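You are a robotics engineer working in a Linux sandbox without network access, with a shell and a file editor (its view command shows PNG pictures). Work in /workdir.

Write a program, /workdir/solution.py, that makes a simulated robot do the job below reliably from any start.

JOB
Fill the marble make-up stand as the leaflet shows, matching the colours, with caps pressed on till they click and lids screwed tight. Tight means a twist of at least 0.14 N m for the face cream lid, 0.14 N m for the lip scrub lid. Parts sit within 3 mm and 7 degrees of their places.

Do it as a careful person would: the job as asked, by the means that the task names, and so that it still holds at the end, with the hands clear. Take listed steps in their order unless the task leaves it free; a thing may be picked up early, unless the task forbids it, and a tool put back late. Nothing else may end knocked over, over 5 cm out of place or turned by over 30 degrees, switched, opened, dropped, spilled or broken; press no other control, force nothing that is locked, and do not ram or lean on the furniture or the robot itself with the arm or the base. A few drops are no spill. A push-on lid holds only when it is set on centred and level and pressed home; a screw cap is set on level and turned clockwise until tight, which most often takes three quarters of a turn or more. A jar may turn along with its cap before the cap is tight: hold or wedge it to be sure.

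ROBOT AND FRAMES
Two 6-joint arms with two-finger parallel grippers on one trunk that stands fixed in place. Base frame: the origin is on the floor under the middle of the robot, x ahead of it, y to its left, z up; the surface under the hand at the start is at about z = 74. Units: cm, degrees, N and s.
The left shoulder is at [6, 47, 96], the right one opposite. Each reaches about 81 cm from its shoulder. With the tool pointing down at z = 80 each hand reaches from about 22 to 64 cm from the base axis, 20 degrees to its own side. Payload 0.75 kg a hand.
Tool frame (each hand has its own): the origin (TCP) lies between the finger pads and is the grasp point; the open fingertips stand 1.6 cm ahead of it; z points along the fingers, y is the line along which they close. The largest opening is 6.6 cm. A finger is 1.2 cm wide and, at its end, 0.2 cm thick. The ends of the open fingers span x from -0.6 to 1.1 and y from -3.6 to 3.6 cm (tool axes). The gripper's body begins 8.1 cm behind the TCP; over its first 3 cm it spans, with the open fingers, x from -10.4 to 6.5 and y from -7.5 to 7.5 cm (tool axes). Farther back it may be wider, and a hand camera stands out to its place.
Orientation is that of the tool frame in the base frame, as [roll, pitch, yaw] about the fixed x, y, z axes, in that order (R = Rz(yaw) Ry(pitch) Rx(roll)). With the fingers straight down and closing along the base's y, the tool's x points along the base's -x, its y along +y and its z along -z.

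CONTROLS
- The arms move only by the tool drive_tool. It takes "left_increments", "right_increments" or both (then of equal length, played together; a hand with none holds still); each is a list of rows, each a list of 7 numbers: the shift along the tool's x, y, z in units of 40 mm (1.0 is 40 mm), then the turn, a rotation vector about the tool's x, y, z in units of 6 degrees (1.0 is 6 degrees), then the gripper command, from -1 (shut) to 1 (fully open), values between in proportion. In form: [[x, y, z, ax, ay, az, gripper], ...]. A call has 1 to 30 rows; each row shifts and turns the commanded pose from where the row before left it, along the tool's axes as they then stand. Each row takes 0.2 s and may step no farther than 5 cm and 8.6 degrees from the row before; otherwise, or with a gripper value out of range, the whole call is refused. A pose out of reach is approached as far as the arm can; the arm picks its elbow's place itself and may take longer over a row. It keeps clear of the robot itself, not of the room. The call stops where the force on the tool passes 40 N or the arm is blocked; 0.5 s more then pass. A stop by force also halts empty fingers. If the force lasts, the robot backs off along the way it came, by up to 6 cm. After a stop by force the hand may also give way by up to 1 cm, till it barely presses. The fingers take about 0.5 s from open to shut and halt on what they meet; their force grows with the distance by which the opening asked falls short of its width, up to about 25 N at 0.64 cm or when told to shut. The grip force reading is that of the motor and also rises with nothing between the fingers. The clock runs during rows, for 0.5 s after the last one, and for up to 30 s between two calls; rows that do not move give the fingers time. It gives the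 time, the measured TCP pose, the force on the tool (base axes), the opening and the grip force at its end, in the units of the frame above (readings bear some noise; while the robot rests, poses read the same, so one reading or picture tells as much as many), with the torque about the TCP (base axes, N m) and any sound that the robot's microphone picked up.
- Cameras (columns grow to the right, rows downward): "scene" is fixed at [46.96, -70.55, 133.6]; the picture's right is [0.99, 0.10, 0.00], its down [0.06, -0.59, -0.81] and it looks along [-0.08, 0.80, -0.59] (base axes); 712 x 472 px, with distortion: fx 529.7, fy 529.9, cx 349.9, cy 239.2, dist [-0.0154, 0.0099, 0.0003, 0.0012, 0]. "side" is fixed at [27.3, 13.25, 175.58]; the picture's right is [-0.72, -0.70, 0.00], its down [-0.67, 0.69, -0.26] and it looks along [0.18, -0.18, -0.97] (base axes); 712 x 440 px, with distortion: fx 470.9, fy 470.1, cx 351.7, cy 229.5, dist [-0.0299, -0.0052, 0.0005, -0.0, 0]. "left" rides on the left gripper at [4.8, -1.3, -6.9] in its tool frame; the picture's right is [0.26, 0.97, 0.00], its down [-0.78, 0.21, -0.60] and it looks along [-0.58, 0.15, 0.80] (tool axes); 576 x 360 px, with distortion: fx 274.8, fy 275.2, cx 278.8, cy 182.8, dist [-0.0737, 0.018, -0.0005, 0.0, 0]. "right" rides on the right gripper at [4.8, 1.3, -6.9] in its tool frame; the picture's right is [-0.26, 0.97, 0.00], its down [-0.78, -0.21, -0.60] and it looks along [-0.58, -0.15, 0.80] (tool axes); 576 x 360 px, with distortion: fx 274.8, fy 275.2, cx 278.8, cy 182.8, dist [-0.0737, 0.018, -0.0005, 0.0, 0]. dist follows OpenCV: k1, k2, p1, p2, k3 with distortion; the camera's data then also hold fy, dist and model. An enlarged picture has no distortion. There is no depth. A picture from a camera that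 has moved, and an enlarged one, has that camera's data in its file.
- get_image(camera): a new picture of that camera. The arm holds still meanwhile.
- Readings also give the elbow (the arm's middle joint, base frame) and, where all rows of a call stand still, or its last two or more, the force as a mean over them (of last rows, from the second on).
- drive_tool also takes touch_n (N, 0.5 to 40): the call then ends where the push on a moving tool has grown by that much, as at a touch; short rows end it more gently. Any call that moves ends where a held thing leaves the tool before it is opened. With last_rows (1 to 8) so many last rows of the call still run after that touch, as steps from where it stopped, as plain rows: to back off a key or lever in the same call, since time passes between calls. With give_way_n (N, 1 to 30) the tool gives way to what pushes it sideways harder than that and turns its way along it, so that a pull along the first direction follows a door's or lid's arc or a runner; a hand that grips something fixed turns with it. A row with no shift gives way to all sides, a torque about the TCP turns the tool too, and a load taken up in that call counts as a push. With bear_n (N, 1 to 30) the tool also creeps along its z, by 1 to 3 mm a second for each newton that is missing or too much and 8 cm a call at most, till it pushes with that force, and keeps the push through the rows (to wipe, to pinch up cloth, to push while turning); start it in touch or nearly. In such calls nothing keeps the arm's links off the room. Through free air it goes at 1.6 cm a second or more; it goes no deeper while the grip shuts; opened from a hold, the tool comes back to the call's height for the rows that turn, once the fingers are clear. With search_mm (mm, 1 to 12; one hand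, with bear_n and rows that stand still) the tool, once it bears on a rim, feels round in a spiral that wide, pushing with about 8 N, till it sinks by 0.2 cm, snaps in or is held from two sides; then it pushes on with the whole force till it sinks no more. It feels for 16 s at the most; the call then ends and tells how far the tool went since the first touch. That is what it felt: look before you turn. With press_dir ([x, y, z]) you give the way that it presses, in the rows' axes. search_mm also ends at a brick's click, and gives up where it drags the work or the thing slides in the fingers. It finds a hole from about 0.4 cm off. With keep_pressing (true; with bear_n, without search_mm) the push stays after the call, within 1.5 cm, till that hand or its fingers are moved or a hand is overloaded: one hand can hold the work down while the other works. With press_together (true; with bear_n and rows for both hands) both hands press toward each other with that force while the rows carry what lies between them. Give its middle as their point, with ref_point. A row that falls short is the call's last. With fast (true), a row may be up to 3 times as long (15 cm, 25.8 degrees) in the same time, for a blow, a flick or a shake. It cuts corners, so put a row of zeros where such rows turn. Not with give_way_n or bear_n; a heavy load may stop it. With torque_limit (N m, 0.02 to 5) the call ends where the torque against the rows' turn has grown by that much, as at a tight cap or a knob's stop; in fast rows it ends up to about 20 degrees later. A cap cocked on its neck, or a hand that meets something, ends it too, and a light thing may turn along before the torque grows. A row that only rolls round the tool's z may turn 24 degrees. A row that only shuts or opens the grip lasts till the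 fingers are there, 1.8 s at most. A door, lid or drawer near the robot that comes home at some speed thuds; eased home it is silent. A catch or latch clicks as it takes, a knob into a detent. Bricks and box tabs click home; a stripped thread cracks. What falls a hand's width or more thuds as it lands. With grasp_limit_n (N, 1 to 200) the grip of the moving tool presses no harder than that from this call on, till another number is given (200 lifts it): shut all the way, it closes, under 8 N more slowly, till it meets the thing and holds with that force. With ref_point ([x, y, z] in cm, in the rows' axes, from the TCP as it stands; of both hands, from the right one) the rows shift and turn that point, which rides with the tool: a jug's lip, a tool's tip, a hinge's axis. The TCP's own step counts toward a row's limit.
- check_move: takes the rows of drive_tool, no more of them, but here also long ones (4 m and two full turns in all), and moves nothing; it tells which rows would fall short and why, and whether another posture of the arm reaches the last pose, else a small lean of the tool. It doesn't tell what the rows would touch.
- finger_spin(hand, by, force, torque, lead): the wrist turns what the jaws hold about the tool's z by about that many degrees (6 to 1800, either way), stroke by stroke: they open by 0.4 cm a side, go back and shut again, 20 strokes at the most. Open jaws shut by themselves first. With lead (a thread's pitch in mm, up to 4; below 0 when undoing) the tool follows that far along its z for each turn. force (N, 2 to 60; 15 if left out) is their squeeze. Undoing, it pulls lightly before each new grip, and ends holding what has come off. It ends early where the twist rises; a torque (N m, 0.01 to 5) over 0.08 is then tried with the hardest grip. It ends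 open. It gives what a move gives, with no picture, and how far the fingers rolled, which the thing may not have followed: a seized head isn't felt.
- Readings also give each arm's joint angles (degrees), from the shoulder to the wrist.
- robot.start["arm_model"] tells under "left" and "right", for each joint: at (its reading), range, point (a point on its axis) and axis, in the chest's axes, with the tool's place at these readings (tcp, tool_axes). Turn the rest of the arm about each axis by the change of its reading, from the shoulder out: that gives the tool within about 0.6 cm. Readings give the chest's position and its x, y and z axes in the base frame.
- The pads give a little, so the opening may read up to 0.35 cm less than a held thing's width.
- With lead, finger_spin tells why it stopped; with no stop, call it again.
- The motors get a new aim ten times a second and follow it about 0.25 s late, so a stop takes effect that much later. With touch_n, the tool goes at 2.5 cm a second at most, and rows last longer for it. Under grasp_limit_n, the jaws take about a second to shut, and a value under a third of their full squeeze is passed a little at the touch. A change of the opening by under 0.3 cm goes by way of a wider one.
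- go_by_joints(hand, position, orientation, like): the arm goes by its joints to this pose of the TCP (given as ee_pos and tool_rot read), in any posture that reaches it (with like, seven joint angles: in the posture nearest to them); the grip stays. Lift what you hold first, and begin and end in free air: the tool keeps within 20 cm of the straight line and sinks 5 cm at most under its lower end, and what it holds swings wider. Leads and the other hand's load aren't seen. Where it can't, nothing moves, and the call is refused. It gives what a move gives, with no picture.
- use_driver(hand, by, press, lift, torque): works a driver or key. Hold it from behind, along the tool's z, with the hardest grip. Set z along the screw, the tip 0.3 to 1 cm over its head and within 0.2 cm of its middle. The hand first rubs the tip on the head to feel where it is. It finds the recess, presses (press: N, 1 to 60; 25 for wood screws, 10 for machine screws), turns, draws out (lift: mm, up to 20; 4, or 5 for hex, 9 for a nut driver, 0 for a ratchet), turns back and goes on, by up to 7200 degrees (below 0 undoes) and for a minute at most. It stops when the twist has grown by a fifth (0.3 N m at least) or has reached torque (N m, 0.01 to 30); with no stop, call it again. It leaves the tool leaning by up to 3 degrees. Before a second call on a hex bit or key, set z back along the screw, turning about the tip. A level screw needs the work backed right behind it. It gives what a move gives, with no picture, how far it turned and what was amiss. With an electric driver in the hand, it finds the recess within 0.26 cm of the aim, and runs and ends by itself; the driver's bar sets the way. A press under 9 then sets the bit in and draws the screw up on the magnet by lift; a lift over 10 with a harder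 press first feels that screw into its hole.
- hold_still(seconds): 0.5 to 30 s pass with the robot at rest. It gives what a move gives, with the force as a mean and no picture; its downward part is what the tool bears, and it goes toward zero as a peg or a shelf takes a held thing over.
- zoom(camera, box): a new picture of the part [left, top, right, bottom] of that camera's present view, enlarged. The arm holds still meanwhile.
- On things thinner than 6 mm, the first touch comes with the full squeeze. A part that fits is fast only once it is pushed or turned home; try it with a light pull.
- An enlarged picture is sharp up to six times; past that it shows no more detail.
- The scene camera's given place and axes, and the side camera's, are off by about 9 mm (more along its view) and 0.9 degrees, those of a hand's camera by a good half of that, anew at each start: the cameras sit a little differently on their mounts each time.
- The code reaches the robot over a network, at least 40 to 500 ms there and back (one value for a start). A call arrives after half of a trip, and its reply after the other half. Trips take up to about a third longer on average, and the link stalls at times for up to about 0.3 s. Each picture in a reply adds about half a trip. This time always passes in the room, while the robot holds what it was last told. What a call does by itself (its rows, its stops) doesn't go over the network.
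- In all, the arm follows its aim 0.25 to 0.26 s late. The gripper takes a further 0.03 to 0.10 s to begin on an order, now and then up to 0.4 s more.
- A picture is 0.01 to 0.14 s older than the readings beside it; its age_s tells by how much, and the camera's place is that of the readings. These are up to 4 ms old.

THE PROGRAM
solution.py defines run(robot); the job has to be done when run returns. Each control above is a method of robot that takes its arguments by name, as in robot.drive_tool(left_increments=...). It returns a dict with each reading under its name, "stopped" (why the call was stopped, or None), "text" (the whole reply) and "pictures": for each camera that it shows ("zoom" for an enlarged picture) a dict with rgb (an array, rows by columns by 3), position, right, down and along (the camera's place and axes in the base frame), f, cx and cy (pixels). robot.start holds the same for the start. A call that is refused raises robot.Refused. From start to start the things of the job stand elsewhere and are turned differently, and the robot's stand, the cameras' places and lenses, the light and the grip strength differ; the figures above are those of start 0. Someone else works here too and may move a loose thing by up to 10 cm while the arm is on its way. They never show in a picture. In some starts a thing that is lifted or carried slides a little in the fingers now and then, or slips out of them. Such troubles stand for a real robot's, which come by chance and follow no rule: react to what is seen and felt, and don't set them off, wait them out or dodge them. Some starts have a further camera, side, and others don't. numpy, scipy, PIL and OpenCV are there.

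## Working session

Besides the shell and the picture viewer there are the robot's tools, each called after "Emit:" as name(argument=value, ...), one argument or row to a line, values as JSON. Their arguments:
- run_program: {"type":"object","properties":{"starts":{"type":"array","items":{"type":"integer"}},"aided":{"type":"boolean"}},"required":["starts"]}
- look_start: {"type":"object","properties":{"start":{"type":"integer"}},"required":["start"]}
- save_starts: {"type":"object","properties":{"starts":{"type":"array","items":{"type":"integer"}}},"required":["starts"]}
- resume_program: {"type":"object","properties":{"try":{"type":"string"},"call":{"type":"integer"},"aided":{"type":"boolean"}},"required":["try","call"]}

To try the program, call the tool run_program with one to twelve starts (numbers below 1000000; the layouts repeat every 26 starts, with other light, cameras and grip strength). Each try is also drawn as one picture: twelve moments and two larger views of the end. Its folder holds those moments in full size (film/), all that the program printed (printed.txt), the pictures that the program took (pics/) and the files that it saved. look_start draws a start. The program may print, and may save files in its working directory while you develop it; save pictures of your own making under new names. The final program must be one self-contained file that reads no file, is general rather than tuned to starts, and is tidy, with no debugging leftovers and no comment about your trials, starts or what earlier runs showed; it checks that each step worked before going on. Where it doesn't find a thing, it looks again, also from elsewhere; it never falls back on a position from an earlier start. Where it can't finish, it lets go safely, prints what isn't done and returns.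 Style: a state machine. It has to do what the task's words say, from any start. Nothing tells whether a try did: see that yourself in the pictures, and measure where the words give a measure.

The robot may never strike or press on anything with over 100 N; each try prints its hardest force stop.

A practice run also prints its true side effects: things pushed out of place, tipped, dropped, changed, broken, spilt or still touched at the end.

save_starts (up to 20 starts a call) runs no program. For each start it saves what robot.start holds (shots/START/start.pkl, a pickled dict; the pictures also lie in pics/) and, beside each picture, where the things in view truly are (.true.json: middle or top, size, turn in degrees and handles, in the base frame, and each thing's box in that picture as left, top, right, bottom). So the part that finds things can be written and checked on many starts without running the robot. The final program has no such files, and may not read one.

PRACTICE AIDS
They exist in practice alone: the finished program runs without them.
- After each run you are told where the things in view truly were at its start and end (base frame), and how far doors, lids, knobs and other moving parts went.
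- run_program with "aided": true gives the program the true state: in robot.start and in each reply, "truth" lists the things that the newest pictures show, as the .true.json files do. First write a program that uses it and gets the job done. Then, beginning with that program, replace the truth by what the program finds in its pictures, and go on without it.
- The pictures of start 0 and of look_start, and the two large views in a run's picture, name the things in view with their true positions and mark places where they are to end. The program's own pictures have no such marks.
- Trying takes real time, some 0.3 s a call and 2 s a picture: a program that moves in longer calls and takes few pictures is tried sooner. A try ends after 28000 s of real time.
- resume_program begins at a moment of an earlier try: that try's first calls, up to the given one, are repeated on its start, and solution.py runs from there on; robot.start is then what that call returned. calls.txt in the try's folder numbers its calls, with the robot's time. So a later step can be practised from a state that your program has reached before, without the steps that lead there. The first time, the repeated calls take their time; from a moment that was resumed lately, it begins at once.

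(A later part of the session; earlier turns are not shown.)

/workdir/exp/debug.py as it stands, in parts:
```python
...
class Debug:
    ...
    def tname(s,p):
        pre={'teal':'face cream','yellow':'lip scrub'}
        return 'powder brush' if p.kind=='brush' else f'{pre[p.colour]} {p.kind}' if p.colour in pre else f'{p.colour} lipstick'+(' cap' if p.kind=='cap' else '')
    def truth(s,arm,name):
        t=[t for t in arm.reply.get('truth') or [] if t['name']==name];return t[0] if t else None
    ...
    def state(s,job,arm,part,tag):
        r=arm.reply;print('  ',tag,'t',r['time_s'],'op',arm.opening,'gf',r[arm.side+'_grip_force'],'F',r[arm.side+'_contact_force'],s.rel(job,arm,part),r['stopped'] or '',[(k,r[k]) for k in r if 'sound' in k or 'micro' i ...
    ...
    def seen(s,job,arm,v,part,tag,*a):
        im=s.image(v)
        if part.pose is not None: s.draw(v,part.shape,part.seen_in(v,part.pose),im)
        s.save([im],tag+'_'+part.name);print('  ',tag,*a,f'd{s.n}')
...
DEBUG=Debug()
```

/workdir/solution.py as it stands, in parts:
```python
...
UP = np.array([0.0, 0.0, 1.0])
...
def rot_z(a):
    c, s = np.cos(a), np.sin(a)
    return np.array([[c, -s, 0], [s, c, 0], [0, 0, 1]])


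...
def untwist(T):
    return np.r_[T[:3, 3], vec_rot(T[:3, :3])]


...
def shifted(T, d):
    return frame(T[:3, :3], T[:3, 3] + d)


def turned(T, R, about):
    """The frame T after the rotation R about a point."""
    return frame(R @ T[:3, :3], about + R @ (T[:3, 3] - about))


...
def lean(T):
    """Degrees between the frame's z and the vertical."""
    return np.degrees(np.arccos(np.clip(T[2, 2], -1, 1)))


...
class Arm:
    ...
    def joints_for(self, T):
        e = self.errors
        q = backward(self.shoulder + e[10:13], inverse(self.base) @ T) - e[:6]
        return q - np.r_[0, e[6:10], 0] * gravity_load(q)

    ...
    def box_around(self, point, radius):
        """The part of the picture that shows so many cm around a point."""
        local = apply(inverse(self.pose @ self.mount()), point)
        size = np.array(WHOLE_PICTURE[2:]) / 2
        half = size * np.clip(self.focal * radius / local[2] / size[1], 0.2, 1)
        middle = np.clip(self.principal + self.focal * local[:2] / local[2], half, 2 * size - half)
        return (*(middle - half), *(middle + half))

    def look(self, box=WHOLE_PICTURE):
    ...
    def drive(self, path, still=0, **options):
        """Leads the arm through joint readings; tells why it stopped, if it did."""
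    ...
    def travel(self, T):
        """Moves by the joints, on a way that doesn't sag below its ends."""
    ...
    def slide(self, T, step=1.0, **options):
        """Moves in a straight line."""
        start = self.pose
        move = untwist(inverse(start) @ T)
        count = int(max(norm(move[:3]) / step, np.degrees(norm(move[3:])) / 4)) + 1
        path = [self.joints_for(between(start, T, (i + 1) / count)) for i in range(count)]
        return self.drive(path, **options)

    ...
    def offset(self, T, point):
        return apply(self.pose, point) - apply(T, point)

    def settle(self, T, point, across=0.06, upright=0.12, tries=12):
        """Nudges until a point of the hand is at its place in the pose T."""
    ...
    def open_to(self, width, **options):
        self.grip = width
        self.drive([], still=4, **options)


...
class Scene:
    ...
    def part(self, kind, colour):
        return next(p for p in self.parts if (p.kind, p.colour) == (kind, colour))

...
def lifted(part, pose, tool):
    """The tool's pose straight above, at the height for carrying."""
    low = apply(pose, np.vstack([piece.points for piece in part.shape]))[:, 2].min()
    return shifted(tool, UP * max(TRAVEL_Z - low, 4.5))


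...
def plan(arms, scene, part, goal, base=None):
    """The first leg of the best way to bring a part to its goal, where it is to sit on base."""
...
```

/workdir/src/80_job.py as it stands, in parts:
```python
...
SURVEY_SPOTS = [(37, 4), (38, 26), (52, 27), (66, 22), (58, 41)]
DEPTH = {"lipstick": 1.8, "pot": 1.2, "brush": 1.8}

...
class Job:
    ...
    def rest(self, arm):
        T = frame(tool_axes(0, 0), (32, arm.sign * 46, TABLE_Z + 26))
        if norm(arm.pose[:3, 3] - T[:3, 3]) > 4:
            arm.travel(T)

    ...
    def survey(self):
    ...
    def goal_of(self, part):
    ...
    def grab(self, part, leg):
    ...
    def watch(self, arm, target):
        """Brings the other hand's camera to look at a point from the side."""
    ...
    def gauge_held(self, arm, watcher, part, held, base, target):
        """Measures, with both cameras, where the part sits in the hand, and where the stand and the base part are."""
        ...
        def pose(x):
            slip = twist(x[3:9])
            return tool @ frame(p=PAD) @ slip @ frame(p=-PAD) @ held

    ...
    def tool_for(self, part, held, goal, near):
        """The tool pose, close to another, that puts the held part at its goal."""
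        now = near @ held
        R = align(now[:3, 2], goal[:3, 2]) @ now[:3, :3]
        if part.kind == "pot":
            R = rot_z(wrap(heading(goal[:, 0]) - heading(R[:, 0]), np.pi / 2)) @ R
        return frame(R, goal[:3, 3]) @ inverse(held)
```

View /workdir/pics/a.png

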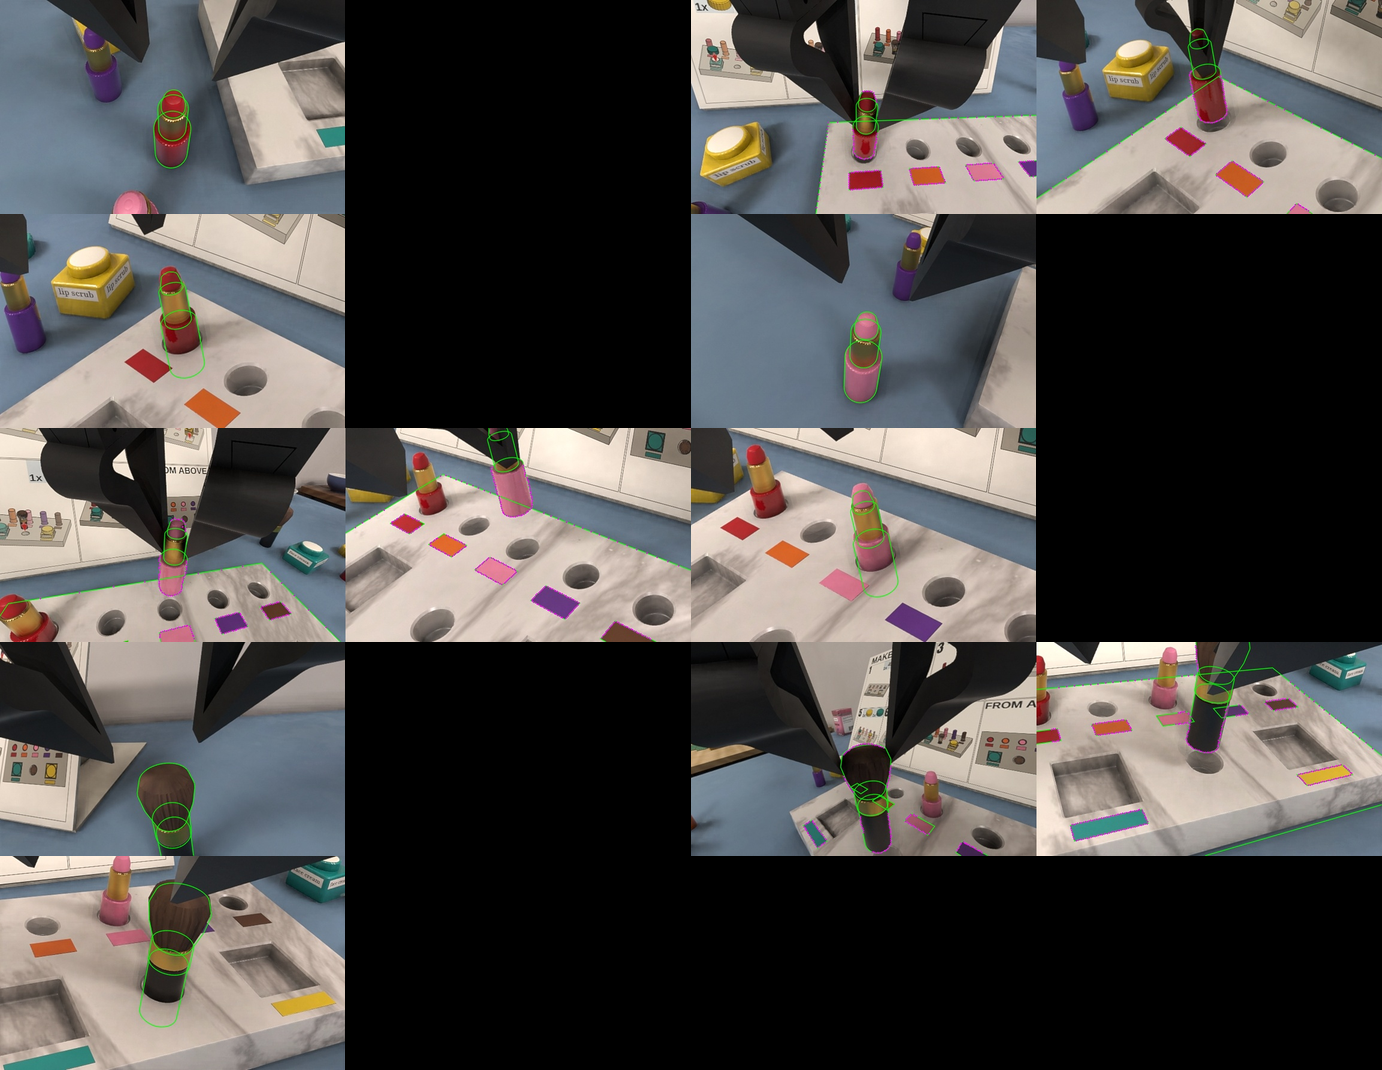

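View /workdir/runs/009_start1/film.png

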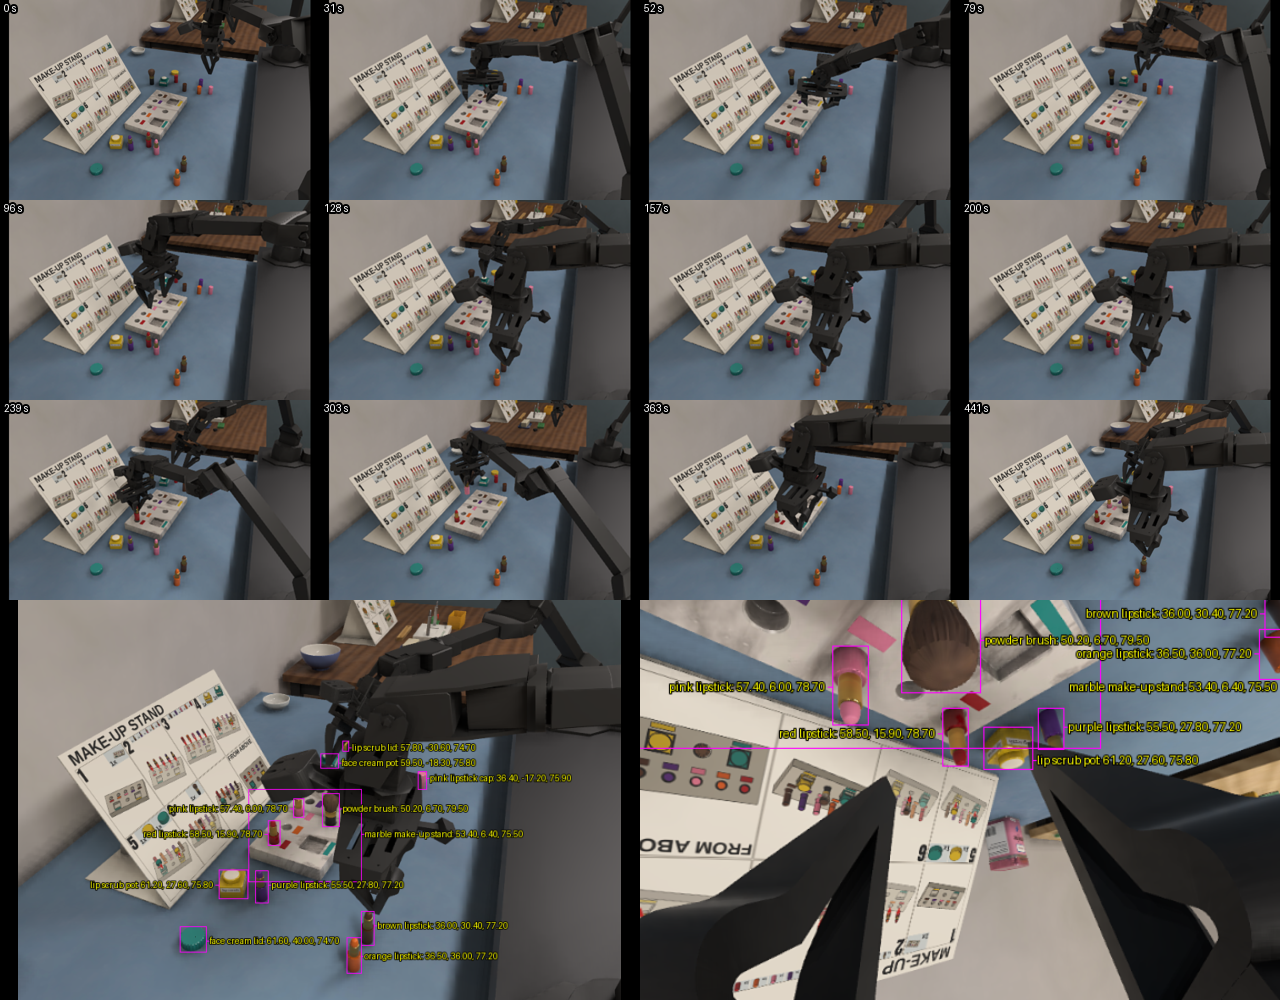

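```bash
cd /workdir && sed -i 's/DEPTH = {"lipstick": 1.8, "pot": 1.2, "brush": 1.8}/DEPTH = {"lipstick": 1.5, "pot": 1.2, "brush": 1.6}/' src/80_job.py && cat >> exp/debug.py <<'E'
class Tap:
    def __init__(s,robot): s.r=robot;s.start=robot.start;s.Refused=robot.Refused;s.log=[]
    def __getattr__(s,n):
        f=getattr(s.r,n)
        def g(**k):
            r=f(**k)
            if n!='zoom': s.log.append((n,k,{a:b for a,b in r.items() if a not in('pictures',)}))
            return r
        return g
    def dump(s): pickle.dump((s.log,{a:b for a,b in s.start.items() if a!='pictures'}),open('calls.pkl','wb'))
E
cat > exp/e7.py <<'E'
def info(job,arm,part,T,held,tag):
    r=arm.reply;t=DEBUG.truth(arm,DEBUG.tname(part)) or {}
    print('   ',tag,arm.offset(T,held[:3,3])*10,'lean %.1f'%lean(arm.pose@held),'F',r[arm.side+'_contact_force'],'M',r[arm.side+'_torque'],'op',arm.opening,t.get('centre'),t.get('foot_top_z'),t.get('tilt'),t.get('yaw'),r['stopped'] or '',[l for l in r['text'].split('\n') if 'click' in l or 'sound' in l or 'crack' in l])
def bring(job,part):
    sc=job.scene
    for n in range(3):
        goal,base=job.goal_of(part);leg=plan(job.arms,sc,part,goal,base);arm=leg.arm;final=leg.goal is goal
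        print(part.name,arm.side,leg.tilt,final,leg.goal[:3,3])
        held=job.grab(part,leg);goal=leg.goal
        D={'cap':3.1,'lid':.8}.get(part.kind) or DEPTH[part.kind] if final else 0
        T=job.tool_for(part,held,goal,leg.put);arm.travel(lifted(part,goal,T));arm.slide(shifted(T,UP*(D+1.5)))
        w=job.watch(arm,goal[:3,3]+UP*(D+1));DEBUG.state(job,arm,part,'hover')
        held=job.gauge_held(arm,w,part,held,base if final else None,goal[:3,3]+UP*(D+1))
        if final: goal,base=job.goal_of(part)
        T=job.tool_for(part,held,goal,leg.put);foot=held[:3,3]
        for h,ac in((.9,.15),(.4,.06)) if final else ((.6,.3),):
            ok=arm.settle(shifted(T,UP*(D+h)),foot,ac,.2,8);info(job,arm,part,T,held,f'h{h} {ok}')
        limit=24 if final and part.kind=='cap' else 9
        for k in range(30):
            arm.slide(shifted(arm.pose,-UP*.25));info(job,arm,part,T,held,'down')
            if arm.reply[arm.side+'_contact_force'][2]>limit: break
        DEBUG.seen(job,w,w.look(w.box_around(goal[:3,3]+UP*2,4)),part,'pushed')
        if final and part.kind=='lid': screw(job,arm,w,part,T,held,goal)
        for k in range(12):
            if arm.reply[arm.side+'_contact_force'][2]<3: break
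            arm.slide(shifted(arm.pose,UP*.25));info(job,arm,part,T,held,'up')
        arm.open_to(part.size.opening);info(job,arm,part,T,held,'open')
        arm.slide(lifted(part,goal,arm.pose));DEBUG.state(job,arm,part,'away');part.pose=goal;part.placed=final
        DEBUG.seen(job,w,w.look(w.box_around(goal[:3,3]+UP*3,6)),part,'after')
        job.rest(w)
        if final: return
def screw(job,arm,w,part,T,held,goal):
    c=goal[:3,3]
    def turn(a,n):
        P=arm.pose;return arm.drive([arm.joints_for(turned(P,rot_z(radians(a)*(i+1)/n),c)) for i in range(n)])
    for stroke in range(9):
        for k in range(3 if stroke==0 else 6):
            turn(-10,4);info(job,arm,part,T,held,f's{stroke}')
            if abs(arm.reply[arm.side+'_torque'][2])>.3: return
        arm.open_to(5.0);turn(60,15);info(job,arm,part,T,held,'back');arm.open_to(0)
def run(robot):
    robot=Tap(robot)
    try:
        job=Job(robot);job.survey();sc=job.scene;print([p.name for p in sc.parts if p.pose is None],untwist(sc.stand),untwist(sc.leaflet))
        for name in (('lipstick','red'),('cap','red'),('pot','yellow'),('lid','yellow')): bring(job,sc.part(*name))
    finally: robot.dump()
    print('\n'*60)
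E
cat src/*.py exp/debug.py exp/e7.py > solution.py
```

```text
(no output)
```

Emit:
run_program(
  starts=[1],
  aided=true,
)

```text
start 1: the program ran to its end; ended at 645 s after 373 calls; force stops 1, the hardest at 40 N; side effects: none; picture: runs/010_start1/film.png
truly, at the start (base frame, cm): marble make-up stand middle [53.4, 6.4, 75.5], turned -96.0 degrees; red lipstick middle [50.3, 24.2, 77.2], turned -84.0 degrees; orange lipstick middle [36.5, 36.0, 77.2], turned -80.0 degrees; pink lipstick middle [46.5, 26.6, 77.2], turned -94.0 degrees; purple lipstick middle [55.5, 27.8, 77.2], turned -111.0 degrees; brown lipstick middle [36.0, 30.4, 77.2], turned -90.0 degrees; face cream pot middle [59.5, -18.3, 75.8], turned -85.0 degrees; lip scrub pot middle [61.2, 27.6, 75.8], turned -71.0 degrees; powder brush middle [65.3, -16.4, 78.1], turned -78.0 degrees; red lipstick cap middle [54.7, -22.4, 75.9], turned -97.0 degrees; orange lipstick cap middle [41.4, -15.6, 75.9], turned -62.0 degrees; pink lipstick cap middle [36.4, -17.2, 75.9], turned -85.0 degrees; purple lipstick cap middle [42.1, -22.3, 75.9], turned -70.0 degrees; brown lipstick cap middle [48.4, -15.7, 75.9], turned -84.0 degrees; face cream lid middle [61.6, 40.0, 74.7], turned -87.0 degrees; lip scrub lid middle [57.8, -30.6, 74.7], turned -89.0 degrees
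truly, at the end (base frame, cm): marble make-up stand middle [52.3, 4.9, 75.5], turned -97.0 degrees; red lipstick middle [56.5, 14.7, 79.4], turned -54.0 degrees; orange lipstick middle [36.5, 36.0, 77.2], turned -80.0 degrees; pink lipstick middle [46.5, 26.6, 77.2], turned -94.0 degrees; purple lipstick middle [55.5, 27.8, 77.2], turned -111.0 degrees; brown lipstick middle [36.0, 30.4, 77.2], turned -90.0 degrees; face cream pot middle [59.5, -18.3, 75.8], turned -85.0 degrees; lip scrub pot middle [39.5, 6.0, 75.8], turned 177.0 degrees; powder brush middle [65.3, -16.4, 78.1], turned -78.0 degrees; red lipstick cap middle [59.3, 13.6, 78.9], turned -40.0 degrees; orange lipstick cap middle [41.4, -15.6, 75.9], turned -62.0 degrees; pink lipstick cap middle [36.4, -17.2, 75.9], turned -85.0 degrees; purple lipstick cap middle [42.1, -22.3, 75.9], turned -70.0 degrees; brown lipstick cap middle [48.4, -15.7, 75.9], turned -84.0 degrees; face cream lid middle [61.6, 40.0, 74.7], turned -87.0 degrees; lip scrub lid middle [48.7, -1.3, 77.5], turned -140.0 degrees
6 -1.44] lean 3.1 F [2.4, 0.3, 3.7] M [-0.11, 0.12, 0.08] op 3.75 [49.1, -0.4, 79.3] [78.3, 80.2] 4 -76.0  []
    down [-0.01 -0.7  -5.13] lean 3.1 F [2.5, 2.1, 3.8] M [-0.14, 0.16, 0.06] op 3.75 [49.1, -0.4, 78.9] [78.0, 79.8] 4 -76.0  []
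    down [-1.59 -1.12 -8.95] lean 2.9 F [0.4, 1.0, 3.3] M [-0.13, 0.04, -0.08] op 3.75 [49.0, -0.4, 78.5] [77.6, 79.4] 4 -75.0  []
    down [ -3.65  -3.6  -15.46] lean 2.9 F [-8.4, -9.6, 3.3] M [0.12, 0.03, 0.02] op 3.74 [48.8, -0.7, 77.9] [76.9, 78.8] 4 -75.0  []
    down [ -3.23  -3.32 -15.48] lean 3.0 F [-4.3, -4.9, 7.0] M [-0.14, 0.27, 0.07] op 3.75 [48.8, -0.7, 77.9] [76.9, 78.8] 4 -75.0  []
    down [ -2.89  -3.   -15.59] lean 3.0 F [-7.9, -10.1, 8.4] M [-0.1, 0.32, 0.08] op 3.75 [48.8, -0.6, 77.9] [76.9, 78.8] 4 -75.0  []
    down [ -2.54  -2.47 -15.69] lean 3.0 F [-5.5, -6.6, 11.0] M [-0.17, 0.43, 0.15] op 3.75 [48.8, -0.6, 77.9] [76.9, 78.8] 4 -75.0  []
   pushed d23
    s0 [ -2.26  -1.75 -15.85] lean 3.0 F [-10.4, -15.1, 11.4] M [0.15, 0.21, 0.19] op 3.75 [48.9, -0.5, 77.9] [76.9, 78.8] 4 -85.0  []
    s0 [ -2.44  -0.7  -15.44] lean 3.0 F [-10.7, -14.4, 10.6] M [0.13, 0.13, 0.21] op 3.75 [48.9, -0.4, 77.9] [76.9, 78.8] 4 -95.0  []
    s0 [ -3.78   0.19 -15.82] lean 3.1 F [-11.7, -15.9, 10.2] M [0.18, 0.16, 0.18] op 3.75 [48.8, -0.3, 77.9] [76.9, 78.8] 4 -105.0  []
    back [ -0.64  -0.52 -18.54] lean 3.0 F [-9.5, -9.5, 6.6] M [0.12, 0.04, -0.12] op 5.03 [48.6, -0.7, 77.4] [75.7, 79.2] 30 -106.0  []
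    s1 [ -4.03  -1.42 -18.12] lean 2.6 F [5.6, 4.3, 7.4] M [-0.29, 0.55, 0.3] op 3.69 [48.6, -0.9, 77.5] [75.7, 79.2] 29 -118.0  []
    s1 [ -2.98  -3.21 -17.78] lean 2.5 F [3.8, 2.5, 6.7] M [-0.39, 0.52, 0.29] op 3.69 [48.6, -1.1, 77.5] [75.8, 79.3] 29 -128.0  []
    s1 [ -2.23  -4.94 -17.09] lean 2.9 F [-14.1, -17.8, 16.9] M [-0.2, 0.6, 0.31] op 3.69 [48.6, -1.2, 77.6] [75.9, 79.3] 29 -138.0  []
    up [ -1.27  -4.9  -16.56] lean 3.0 F [1.7, 0.2, 6.1] M [-0.31, 0.47, 0.25] op 3.69 [48.7, -1.2, 77.6] [75.9, 79.4] 29 -138.0  []
    up [ -0.68  -4.8  -15.89] lean 3.1 F [-0.7, -3.5, 2.4] M [-0.13, 0.27, 0.13] op 3.69 [48.8, -1.2, 77.7] [76.0, 79.4] 29 -138.0  []
    open [ -1.16  -1.7  -14.82] lean 2.4 F [-0.1, -0.4, -0.3] M [-0.15, 0.07, -0.09] op 5.22 [48.7, -1.3, 77.5] [75.5, 79.5] 36 -140.0  []
   away t 640.2 op 5.22 gf 0.0 F [0.0, -0.1, -5.7] true c=[48.7, -1.3, 77.5] z=[75.5, 79.5] tilt=36 yaw=-140.0 uv=[ 6.59 -2.82] S=[52.3, 4.9],-97.0  
   after d24
```

```bash
cd /workdir && cut -c1-230 runs/010_start1/printed.txt | head -125
```

```text
[] [53.7   6.49 74.   -0.   -0.   -1.67] [68.   14.   74.   -0.   -0.   -1.62]
red lipstick left 10 True [58.71 16.03 75.5 ]
   close 0.7903016716921815 [ 0.08  0.04 -0.05] d1
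   settled True [-0.83  0.2  -0.99]
   shut t 231.2 op 1.3 gf 32.9 F [0.2, 0.2, 3.9] true c=[50.4, 24.3, 77.1] z=[74.0, 80.3] tilt=0 yaw=-85.0 uv=[-17.49  -4.85] S=[53.4, 6.4],-96.0  
   lifted t 234.2 op 1.3 gf 32.6 F [4.2, -2.1, -3.5] true c=[50.2, 24.3, 87.8] z=[84.6, 90.9] tilt=1 yaw=-85.0 uv=[-17.47  -5.05] S=[53.4, 6.4],-96.0  
   hover t 241.2 op 1.3 gf 33.1 F [-1.6, 2.1, 2.1] true c=[58.4, 15.8, 80.8] z=[77.7, 84.0] tilt=1 yaw=-77.0 uv=[-9.87  3.99] S=[53.4, 6.4],-96.0  
   held: stand [-0.46  0.03] slip [ 0.24  0.06 -0.09] [-0.2 -0.1  0.2] base [0. 0.] [0. 0.] 200/200 158/158 50/50 70/70 lean 1.0 d2
    h0.9 True [-0.63 -0.77 22.  ] lean 1.0 F [-1.6, 2.1, 2.1] M [0.1, 0.05, -0.05] op 1.3 [58.4, 15.8, 80.8] [77.7, 84.0] 1 -77.0  []
    h0.4 True [-0.24 -0.03 19.91] lean 0.1 F [3.4, -2.2, -3.5] M [0.05, 0.14, 0.02] op 1.29 [58.5, 15.9, 80.6] [77.4, 83.9] 6 -79.0  []
    down [ 1.96 -1.19 20.42] lean 0.6 F [3.1, -1.3, 1.1] M [0.0, 0.12, 0.02] op 1.29 [58.7, 15.8, 80.7] [77.4, 84.0] 7 -79.0  []
    down [ 2.24 -1.44 20.43] lean 0.7 F [-9.2, 5.4, 1.0] M [0.03, 0.15, -0.02] op 1.29 [58.7, 15.7, 80.7] [77.4, 84.0] 7 -79.0  []
    down [ 3.91 -2.17 20.34] lean 1.1 F [-0.5, 0.6, 3.1] M [0.02, 0.13, -0.04] op 1.29 [58.9, 15.7, 80.7] [77.4, 84.0] 7 -79.0  []
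    down [ 4.76 -2.64 18.94] lean 1.3 F [2.9, -1.1, 3.0] M [-0.02, 0.15, 0.01] op 1.29 [58.9, 15.6, 80.5] [77.2, 83.8] 8 -79.0  []
    down [ 3.9  -2.26 15.34] lean 1.1 F [-2.9, 2.2, 2.6] M [-0.03, 0.11, 0.0] op 1.29 [58.9, 15.7, 80.2] [76.9, 83.5] 7 -79.0  []
    down [ 4.03 -2.18 14.84] lean 1.1 F [-6.4, 3.9, 6.1] M [0.08, 0.24, 0.0] op 1.29 [58.9, 15.7, 80.1] [76.8, 83.4] 7 -79.0  []
    down [ 5.19 -2.66 14.85] lean 1.3 F [2.3, -1.5, 8.3] M [0.17, 0.34, -0.02] op 1.29 [59.0, 15.6, 80.1] [76.8, 83.4] 8 -79.0  []
    down [ 6.54 -3.74 14.97] lean 1.8 F [8.4, -4.2, 11.0] M [0.13, 0.31, -0.03] op 1.3 [59.1, 15.6, 80.1] [76.9, 83.4] 6 -80.0  []
   pushed d3
    up [ 6.44 -3.74 15.07] lean 1.8 F [10.2, -6.1, 0.2] M [-0.15, -0.09, 0.01] op 1.29 [59.1, 15.6, 80.2] [76.9, 83.4] 6 -80.0  []
    open [ 6.2  -4.11 15.17] lean 1.8 F [1.5, -1.6, 0.4] M [0.11, 0.06, 0.05] op 3.0 [55.8, 17.3, 78.0] [76.6, 79.4] 89 -117.0  []
   away t 264.0 op 3.0 gf 0.1 F [-17.0, 9.8, -2.8] true c=[55.8, 17.3, 78.0] z=[76.6, 79.4] tilt=89 yaw=-117.0 uv=[-11.09   1.25] S=[53.4, 6.4],-96.0  
   after d4
red cap right 15 False [37.5  0.  74. ]
   close 0.9327004208018784 [ 0.1   0.05 -0.01] d5
   settled True [ 0.3   0.74 -0.31]
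   shut t 301.3 op 1.83 gf 32.6 F [-2.9, -0.4, 1.1] true c=[54.7, -22.4, 75.9] z=[74.0, 77.8] tilt=0 yaw=-97.0 uv=[28.51  4.3 ] S=[53.4, 6.4],-96.0  
   lifted t 304.1 op 1.83 gf 33.1 F [-0.3, 0.5, -5.9] true c=[54.5, -22.5, 86.4] z=[84.5, 88.3] tilt=1 yaw=-97.0 uv=[28.63  4.11] S=[53.4, 6.4],-96.0  
   hover t 310.1 op 1.86 gf 33.3 F [0.9, 0.2, 2.9] true c=[37.3, 0.3, 77.5] z=[75.6, 79.4] tilt=1 yaw=-72.0 uv=[  7.75 -15.37] S=[53.4, 6.4],-96.0  
   held: stand [0.16 0.27] slip [ 0.6   0.02 -0.01] [-0.  -0.2  0.1] base [0. 0.] [0. 0.] 69/82 54/54 55/55 43/44 lean 0.5 d6
    h0.6 True [ 1.38 -0.74  5.63] lean 1.0 F [-6.5, -11.9, 3.3] M [0.12, -0.05, 0.11] op 1.86 [37.3, -0.1, 76.5] [74.6, 78.4] 1 -72.0  []
    down [ 1.19 -1.46  0.05] lean 1.2 F [-5.3, -8.7, 5.8] M [-0.14, 0.12, -0.04] op 1.86 [37.3, -0.1, 75.9] [74.0, 77.8] 1 -72.0  []
    down [ 1.9  -0.07 -0.18] lean 1.0 F [-3.1, -6.8, 8.8] M [-0.14, 0.16, 0.05] op 1.86 [37.4, 0.0, 75.9] [74.0, 77.8] 1 -72.0  []
    down [ 2.21  0.4  -0.21] lean 0.8 F [-5.4, -9.2, 12.0] M [-0.24, 0.16, 0.05] op 1.86 [37.4, 0.0, 75.9] [74.0, 77.8] 1 -72.0  []
   pushed d7
    up [ 1.54  0.17 -0.07] lean 1.0 F [-4.0, -5.1, 0.3] M [0.14, -0.15, 0.0] op 1.86 [37.3, 0.0, 75.9] [74.0, 77.8] 1 -72.0  []
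    open [1.29 0.03 0.04] lean 1.1 F [-0.8, -0.5, 0.2] M [-0.03, 0.11, -0.13] op 3.38 [37.3, 0.0, 75.9] [74.0, 77.8] 0 -72.0  []
   away t 328.1 op 3.38 gf 0.1 F [0.1, 1.0, -5.2] true c=[37.3, 0.0, 75.9] z=[74.0, 77.8] tilt=0 yaw=-72.0 uv=[  8.05 -15.34] S=[53.4, 6.4],-96.0  
   after d8
red cap left 20 True [58.72 16.06 78.7 ]
   close 0.9435408324365775 [ 0.19  0.07 -0.01] d9
   settled True [-0.26  0.42  0.31]
   shut t 364.6 op 1.84 gf 33.1 F [-2.0, 2.4, 1.4] true c=[37.3, 0.0, 75.9] z=[74.0, 77.8] tilt=0 yaw=-72.0 uv=[  8.05 -15.34] S=[53.4, 6.4],-96.0  
   lifted t 367.4 op 1.84 gf 32.9 F [0.7, 0.2, -5.2] true c=[37.2, 0.4, 86.5] z=[84.5, 88.4] tilt=0 yaw=-72.0 uv=[  7.66 -15.48] S=[53.4, 6.4],-96.0  
   hover t 371.6 op 1.84 gf 32.5 F [1.5, -1.2, 3.4] true c=[58.7, 15.8, 85.7] z=[83.8, 87.6] tilt=0 yaw=-38.0 uv=[-9.9   4.29] S=[53.4, 6.4],-96.0  
   held: stand [-0.1  -0.31] slip [-0.29  0.08 -0.68] [ 0.4  1.4 -0.1] base [-0.97 -0.06] [2.3 0.3] 103/103 43/63 53/55 15/52 46/46 1/88 lean 1.2 d10
    h0.9 True [-1.28 -0.1  40.11] lean 2.2 F [-1.9, 1.5, -5.3] M [-0.08, -0.06, -0.09] op 1.84 [58.1, 16.0, 84.6] [82.6, 86.6] 3 -38.0  []
    h0.4 True [ 0.18  0.46 34.69] lean 1.9 F [-12.2, 7.4, 0.0] M [-0.14, -0.07, 0.11] op 1.84 [58.3, 16.1, 84.1] [82.1, 86.0] 3 -38.0  []
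    down [ 1.02  0.04 31.29] lean 2.0 F [-4.9, 2.5, 2.4] M [0.03, 0.19, 0.04] op 1.84 [58.3, 16.0, 83.8] [81.8, 85.7] 3 -38.0  []
    down [ 1.25  1.52 26.49] lean 2.0 F [-7.7, 4.3, 1.1] M [-0.15, -0.06, -0.02] op 1.84 [58.3, 16.1, 83.3] [81.3, 85.2] 3 -38.0  []
    down [ 0.23  1.02 22.29] lean 1.7 F [-5.6, 2.3, 2.6] M [0.09, 0.13, 0.09] op 1.84 [58.3, 16.1, 82.8] [80.9, 84.8] 3 -38.0  []
    down [ 0.87  0.5  18.49] lean 1.7 F [-3.7, 2.2, 2.4] M [-0.04, -0.1, 0.04] op 1.84 [58.3, 16.0, 82.5] [80.5, 84.4] 3 -38.0  []
    down [ 0.04  1.02 13.58] lean 1.5 F [-2.5, 1.0, 2.4] M [0.06, 0.16, 0.07] op 1.84 [58.3, 16.1, 82.0] [80.0, 83.9] 2 -38.0  []
    down [-0.74  1.52  7.48] lean 1.4 F [-4.6, 3.3, 1.7] M [-0.14, -0.08, 0.05] op 1.84 [58.2, 16.1, 81.3] [79.4, 83.3] 2 -38.0  []
    down [-1.77  2.14  2.88] lean 1.3 F [-5.6, 2.7, 1.9] M [-0.07, -0.07, 0.08] op 1.84 [58.1, 16.2, 80.9] [78.9, 82.8] 2 -38.0  []
    down [-0.55  1.43  2.48] lean 1.4 F [-3.6, 1.0, 4.9] M [0.02, 0.18, 0.04] op 1.84 [58.2, 16.1, 80.9] [78.9, 82.8] 2 -38.0  []
    down [0.76 0.41 2.49] lean 1.6 F [-5.4, 2.5, 5.8] M [0.02, 0.17, 0.04] op 1.84 [58.3, 16.0, 80.8] [78.9, 82.8] 3 -38.0  []
    down [ 2.03 -0.07  2.2 ] lean 1.7 F [-5.4, 2.8, 6.4] M [0.03, 0.11, -0.05] op 1.84 [58.4, 16.0, 80.8] [78.9, 82.8] 3 -38.0  []
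    down [ 3.27 -0.64  2.11] lean 2.1 F [-4.2, 2.4, 8.4] M [0.03, 0.13, 0.01] op 1.84 [58.6, 15.9, 80.8] [78.8, 82.8] 3 -39.0  []
    down [ 4.88 -1.35  1.42] lean 2.4 F [-2.0, 1.2, 9.4] M [0.05, 0.05, 0.01] op 1.84 [58.7, 15.9, 80.8] [78.8, 82.7] 4 -39.0  []
    down [ 6.36 -1.69  0.93] lean 2.7 F [-3.4, 1.5, 9.1] M [0.03, 0.12, -0.06] op 1.84 [58.8, 15.8, 80.7] [78.7, 82.7] 4 -39.0  []
    down [ 7.48 -2.61  0.55] lean 3.0 F [-0.6, 1.4, 9.2] M [0.15, 0.06, -0.07] op 1.84 [58.9, 15.7, 80.6] [78.6, 82.6] 4 -39.0  []
    down [ 8.68 -2.96 -0.34] lean 3.2 F [-0.7, -0.6, 10.7] M [0.06, 0.06, -0.04] op 1.84 [59.0, 15.7, 80.6] [78.6, 82.6] 4 -39.0  []
    down [ 9.97 -3.72 -1.23] lean 3.5 F [0.3, 1.1, 11.6] M [0.09, -0.01, -0.08] op 1.84 [59.2, 15.7, 80.5] [78.5, 82.5] 5 -39.0  []
    down [10.93 -4.31 -2.01] lean 3.8 F [4.0, -2.4, 10.1] M [-0.06, 0.02, -0.01] op 1.84 [59.3, 15.6, 80.4] [78.4, 82.4] 5 -39.0  []
    down [11.63 -4.56 -2.9 ] lean 4.0 F [4.9, -2.3, 11.8] M [0.01, 0.06, -0.03] op 1.84 [59.3, 15.5, 80.3] [78.3, 82.3] 5 -39.0  []
    down [12.43 -5.02 -3.99] lean 4.2 F [4.5, -3.2, 11.9] M [0.09, 0.05, -0.02] op 1.84 [59.4, 15.5, 80.2] [78.2, 82.2] 5 -39.0  []
    down [13.24 -5.37 -4.58] lean 4.4 F [4.6, -1.8, 12.8] M [0.04, 0.02, -0.06] op 1.84 [59.5, 15.5, 80.1] [78.1, 82.2] 6 -39.0  []
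    down [14.14 -5.93 -5.57] lean 4.6 F [4.1, -2.6, 13.4] M [0.05, 0.03, -0.04] op 1.84 [59.5, 15.4, 80.0] [78.0, 82.1] 6 -39.0  []
    down [14.84 -6.09 -7.06] lean 4.8 F [7.7, -3.3, 12.3] M [-0.01, 0.01, -0.05] op 1.84 [59.6, 15.4, 79.9] [77.9, 81.9] 6 -39.0  []
    down [ 15.36  -6.56 -10.05] lean 4.8 F [8.1, -4.3, 12.8] M [0.02, -0.08, -0.04] op 1.87 [59.7, 15.4, 79.6] [77.5, 81.7] 9 -39.0  []
    down [ 13.14  -5.33 -16.48] lean 4.3 F [11.0, -5.8, 14.6] M [0.06, 0.04, -0.06] op 1.84 [59.6, 15.4, 79.1] [76.9, 81.2] 19 -41.0  []
    down [ 13.14  -5.33 -16.48] lean 4.3 F [5.7, -4.2, 18.0] M [0.12, 0.03, -0.07] op 1.84 [59.6, 15.4, 79.1] [76.9, 81.2] 19 -41.0  []
    down [ 13.27  -5.51 -16.57] lean 4.4 F [2.7, -1.4, 18.9] M [0.21, 0.09, -0.06] op 1.84 [59.6, 15.4, 79.0] [76.8, 81.2] 19 -41.0  []
    down [ 13.52  -5.74 -16.77] lean 4.4 F [3.9, -2.2, 21.9] M [0.17, 0.14, -0.11] op 1.84 [59.6, 15.4, 79.0] [76.8, 81.2] 18 -41.0  []
    down [ 14.26  -6.17 -16.95] lean 4.7 F [1.2, -0.8, 23.1] M [0.12, 0.17, -0.12] op 1.84 [59.7, 15.4, 79.0] [76.9, 81.2] 17 -41.0  []
    down [ 15.17  -6.48 -17.32] lean 5.1 F [2.6, -2.3, 24.1] M [0.12, 0.22, -0.08] op 1.84 [59.7, 15.3, 79.0] [76.9, 81.2] 15 -41.0  []
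   pushed d11
    up [ 14.91  -6.36 -17.23] lean 5.0 F [6.2, -4.0, 13.0] M [-0.22, -0.25, 0.01] op 1.85 [59.7, 15.3, 79.0] [76.9, 81.2] 15 -41.0  []
    up [ 14.71  -6.16 -17.13] lean 5.0 F [3.0, -2.3, 11.3] M [-0.28, -0.39, 0.02] op 1.85 [59.7, 15.4, 79.0] [76.9, 81.2] 15 -41.0  []
    up [ 14.56  -6.13 -17.24] lean 4.9 F [2.0, -2.1, 9.5] M [-0.33, -0.46, 0.05] op 1.84 [59.7, 15.4, 79.0] [76.9, 81.2] 15 -41.0  []
    up [ 13.9   -5.74 -17.26] lean 4.6 F [3.6, -3.0, 7.7] M [-0.32, -0.52, 0.05] op 1.84 [59.7, 15.4, 79.0] [76.9, 81.2] 16 -41.0  []
    up [ 12.69  -4.92 -16.98] lean 4.2 F [1.0, -1.1, 5.6] M [-0.27, -0.46, 0.05] op 1.84 [59.6, 15.4, 79.1] [76.9, 81.3] 19 -41.0  []
    up [ 12.05  -4.29 -17.  ] lean 4.0 F [3.6, -2.3, 4.1] M [-0.25, -0.47, 0.06] op 1.84 [59.6, 15.5, 79.1] [76.9, 81.3] 21 -41.0  []
    up [ 10.53  -3.42 -16.83] lean 3.4 F [0.5, 0.6, 3.6] M [-0.23, -0.42, 0.04] op 1.84 [59.5, 15.5, 79.1] [76.9, 81.4] 23 -42.0  []
    up [  9.92  -3.16 -16.74] lean 3.2 F [11.8, -7.9, 4.5] M [0.01, -0.02, 0.05] op 1.84 [59.5, 15.6, 79.2] [76.9, 81.4] 25 -42.0  []
    up [ 10.03  -3.22 -17.23] lean 3.4 F [14.8, -9.0, 2.0] M [-0.08, -0.14, 0.06] op 1.85 [59.5, 15.5, 79.1] [76.9, 81.4] 25 -42.0  []
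    open [ 10.23  -3.94 -17.12] lean 3.4 F [-0.3, -0.5, 0.2] M [0.08, -0.01, 0.02] op 3.41 [60.4, 15.1, 78.9] [77.0, 80.8] 0 -40.0  []
   away t 419.9 op 3.41 gf 0.0 F [-0.2, -0.3, -6.8] true c=[60.4, 15.1, 78.9] z=[77.0, 80.8] tilt=0 yaw=-40.0 uv=[-9.38  6.05] S=[53.4, 6.4],-96.0  
   after d12
yellow pot left 5 False [34.5  3.  74. ]
   close 0.920305346465421 [-0.02  0.03  0.08] d13
   settled True [-0.12  0.1   0.84]
   shut t 451.4 op 4.14 gf 33.0 F [14.8, -4.7, 0.2] true c=[61.2, 27.6, 75.9] z=[74.0, 77.7] tilt=0 yaw=-71.0 uv=[-21.9    5.54] S=[53.4, 6.4],-96.0  
   lifted t 454.2 op 4.14 gf 32.7 F [0.0, -0.2, -5.6] true c=[60.8, 27.7, 86.2] z=[84.3, 88.1] tilt=1 yaw=-70.0 uv=[-21.96   5.13] S=[53.4, 6.4],-96.0  
   hover t 463.6 op 4.14 gf 33.5 F [1.0, -2.2, 3.2] true c=[34.1, 2.6, 78.2] z=[76.3, 80.1] tilt=1 yaw=180.0 uv=[  5.8 -18.8] S=[53.4, 6.4],-96.0  
   held: stand [0.29 0.23] slip [-0.51 -0.24  0.97] [ 0.2  0.2 -0.3] base [0. 0.] [0. 0.] 30/31 51/52 161/169 108/108 lean 0.5 d14
    h0.6 True [ 0.31 -0.36  4.62] lean 0.4 F [-3.3, 3.2, 2.3] M [0.11, 0.05, 0.07] op 4.14 [34.2, 2.8, 76.3] [74.4, 78.1] 0 180.0  []
    down [-0.41 -0.24  0.42] lean 0.5 F [-6.7, 7.8, 3.0] M [0.01, -0.11, 0.09] op 4.14 [34.2, 2.8, 75.9] [74.0, 77.7] 0 180.0  []
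    down [ 0.25 -0.7   0.31] lean 0.4 F [-4.0, 6.1, 8.5] M [0.32, 0.05, 0.04] op 4.14 [34.2, 2.8, 75.9] [74.0, 77.7] 0 180.0  []
    down [ 0.45 -1.16  0.21] lean 0.4 F [-6.7, 9.0, 11.2] M [0.44, 0.02, 0.06] op 4.14 [34.3, 2.8, 75.8] [74.0, 77.7] 0 180.0  []
   pushed d15
    up [ 0.29 -0.9   0.31] lean 0.5 F [-3.8, 5.9, -1.8] M [-0.09, -0.06, 0.07] op 4.14 [34.2, 2.8, 75.9] [74.0, 77.7] 0 180.0  []
    open [ 0.55 -0.44  0.32] lean 0.5 F [1.2, -1.8, 0.0] M [0.03, 0.1, 0.01] op 5.63 [34.3, 2.8, 75.8] [74.0, 77.7] 0 180.0  []
   away t 484.8 op 5.63 gf 0.0 F [-0.3, -0.4, -5.4] true c=[34.3, 2.8, 75.8] z=[74.0, 77.7] tilt=0 yaw=180.0 uv=[  5.58 -18.62] S=[53.4, 6.4],-96.0  
   after d16
yellow pot right 20 True [49.73 -0.61 75.8 ]
   close 0.04051172761541447 [0.66 0.18 0.01] d17
   settled True [-0.29  0.65 -0.02]
   shut t 518.1 op 0.0 gf 23.3 F [-3.9, -6.6, 2.4] true c=[39.5, 6.0, 75.8] z=[74.0, 77.7] tilt=0 yaw=177.0 uv=[  1.85 -13.78] S=[53.4, 6.4],-96.0  
   lifted t 521.1 op 0.0 gf 23.8 F [-0.8, 1.2, -6.0] true c=[39.5, 6.0, 75.8] z=[74.0, 77.7] tilt=0 yaw=177.0 uv=[  1.85 -13.78] S=[53.4, 6.4],-96.0  
   hover t 526.6 op 0.0 gf 24.3 F [2.6, 2.8, 2.3] true c=[39.5, 6.0, 75.8] z=[74.0, 77.7] tilt=0 yaw=177.0 uv=[  1.85 -13.78] S=[53.4, 6.4],-96.0  
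   held: stand [-0.56 -0.13] slip [-3.63  0.02  3.4 ] [-0.1 -2.1  0.1] base [0. 0.] [0. 0.] 153/171 234/234 0/92 3/136 lean 2.3 d18
    h0.9 True [-1.12 -0.81 19.7 ] lean 0.4 F [-8.0, -7.9, 1.1] M [-0.04, 0.1, 0.1] op 0.0 [39.5, 6.0, 75.8] [74.0, 77.7] 0 177.0  []
    h0.4 True [ 0.12  0.42 16.12] lean 0.1 F [10.0, 10.0, -3.4] M [0.02, -0.03, -0.11] op 0.0 [39.5, 6.0, 75.8] [74.0, 77.7] 0 177.0  []
    down [ 0.68  0.87 13.54] lean 0.4 F [5.9, 6.2, 1.2] M [-0.15, 0.08, -0.05] op 0.0 [39.5, 6.0, 75.8] [74.0, 77.7] 0 177.0  []
    down [ 0.08  0.27 13.15] lean 0.1 F [2.4, 3.5, 2.6] M [-0.1, 0.16, -0.1] op 0.0 [39.5, 6.0, 75.8] [74.0, 77.7] 0 177.0  []
    down [ 0.67  0.51 12.63] lean 0.3 F [0.2, -0.5, 3.4] M [-0.04, 0.16, -0.07] op 0.0 [39.5, 6.0, 75.8] [74.0, 77.7] 0 177.0  []
    down [ 1.07  0.74 11.42] lean 0.4 F [1.2, 2.9, 3.9] M [-0.12, 0.11, -0.07] op 0.0 [39.5, 6.0, 75.8] [74.0, 77.7] 0 177.0  []
    down [0.91 0.83 8.62] lean 0.4 F [0.5, 1.0, 3.6] M [-0.07, 0.11, -0.08] op 0.0 [39.5, 6.0, 75.8] [74.0, 77.7] 0 177.0  []
    down [1.21 0.4  5.21] lean 0.5 F [2.1, 2.0, 3.8] M [-0.13, 0.07, -0.06] op 0.0 [39.5, 6.0, 75.8] [74.0, 77.7] 0 177.0  []
    down [-0.1  -0.43  1.45] lean 0.1 F [-2.4, -1.4, 2.9] M [-0.05, 0.03, -0.04] op 0.0 [39.5, 6.0, 75.8] [74.0, 77.7] 0 177.0  []
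    down [ 0.33 -0.4  -1.65] lean 0.2 F [1.2, 0.7, 3.1] M [-0.14, 0.05, -0.07] op 0.0 [39.5, 6.0, 75.8] [74.0, 77.7] 0 177.0  []
    down [-1.13 -1.1  -6.38] lean 0.3 F [-2.5, -1.4, 3.1] M [-0.12, 0.04, -0.08] op 0.0 [39.5, 6.0, 75.8] [74.0, 77.7] 0 177.0  []
    down [ -3.56  -3.29 -15.52] lean 1.0 F [-12.7, -12.2, 2.2] M [0.0, -0.09, -0.11] op 0.0 [39.5, 6.0, 75.8] [74.0, 77.7] 0 177.0  []
```

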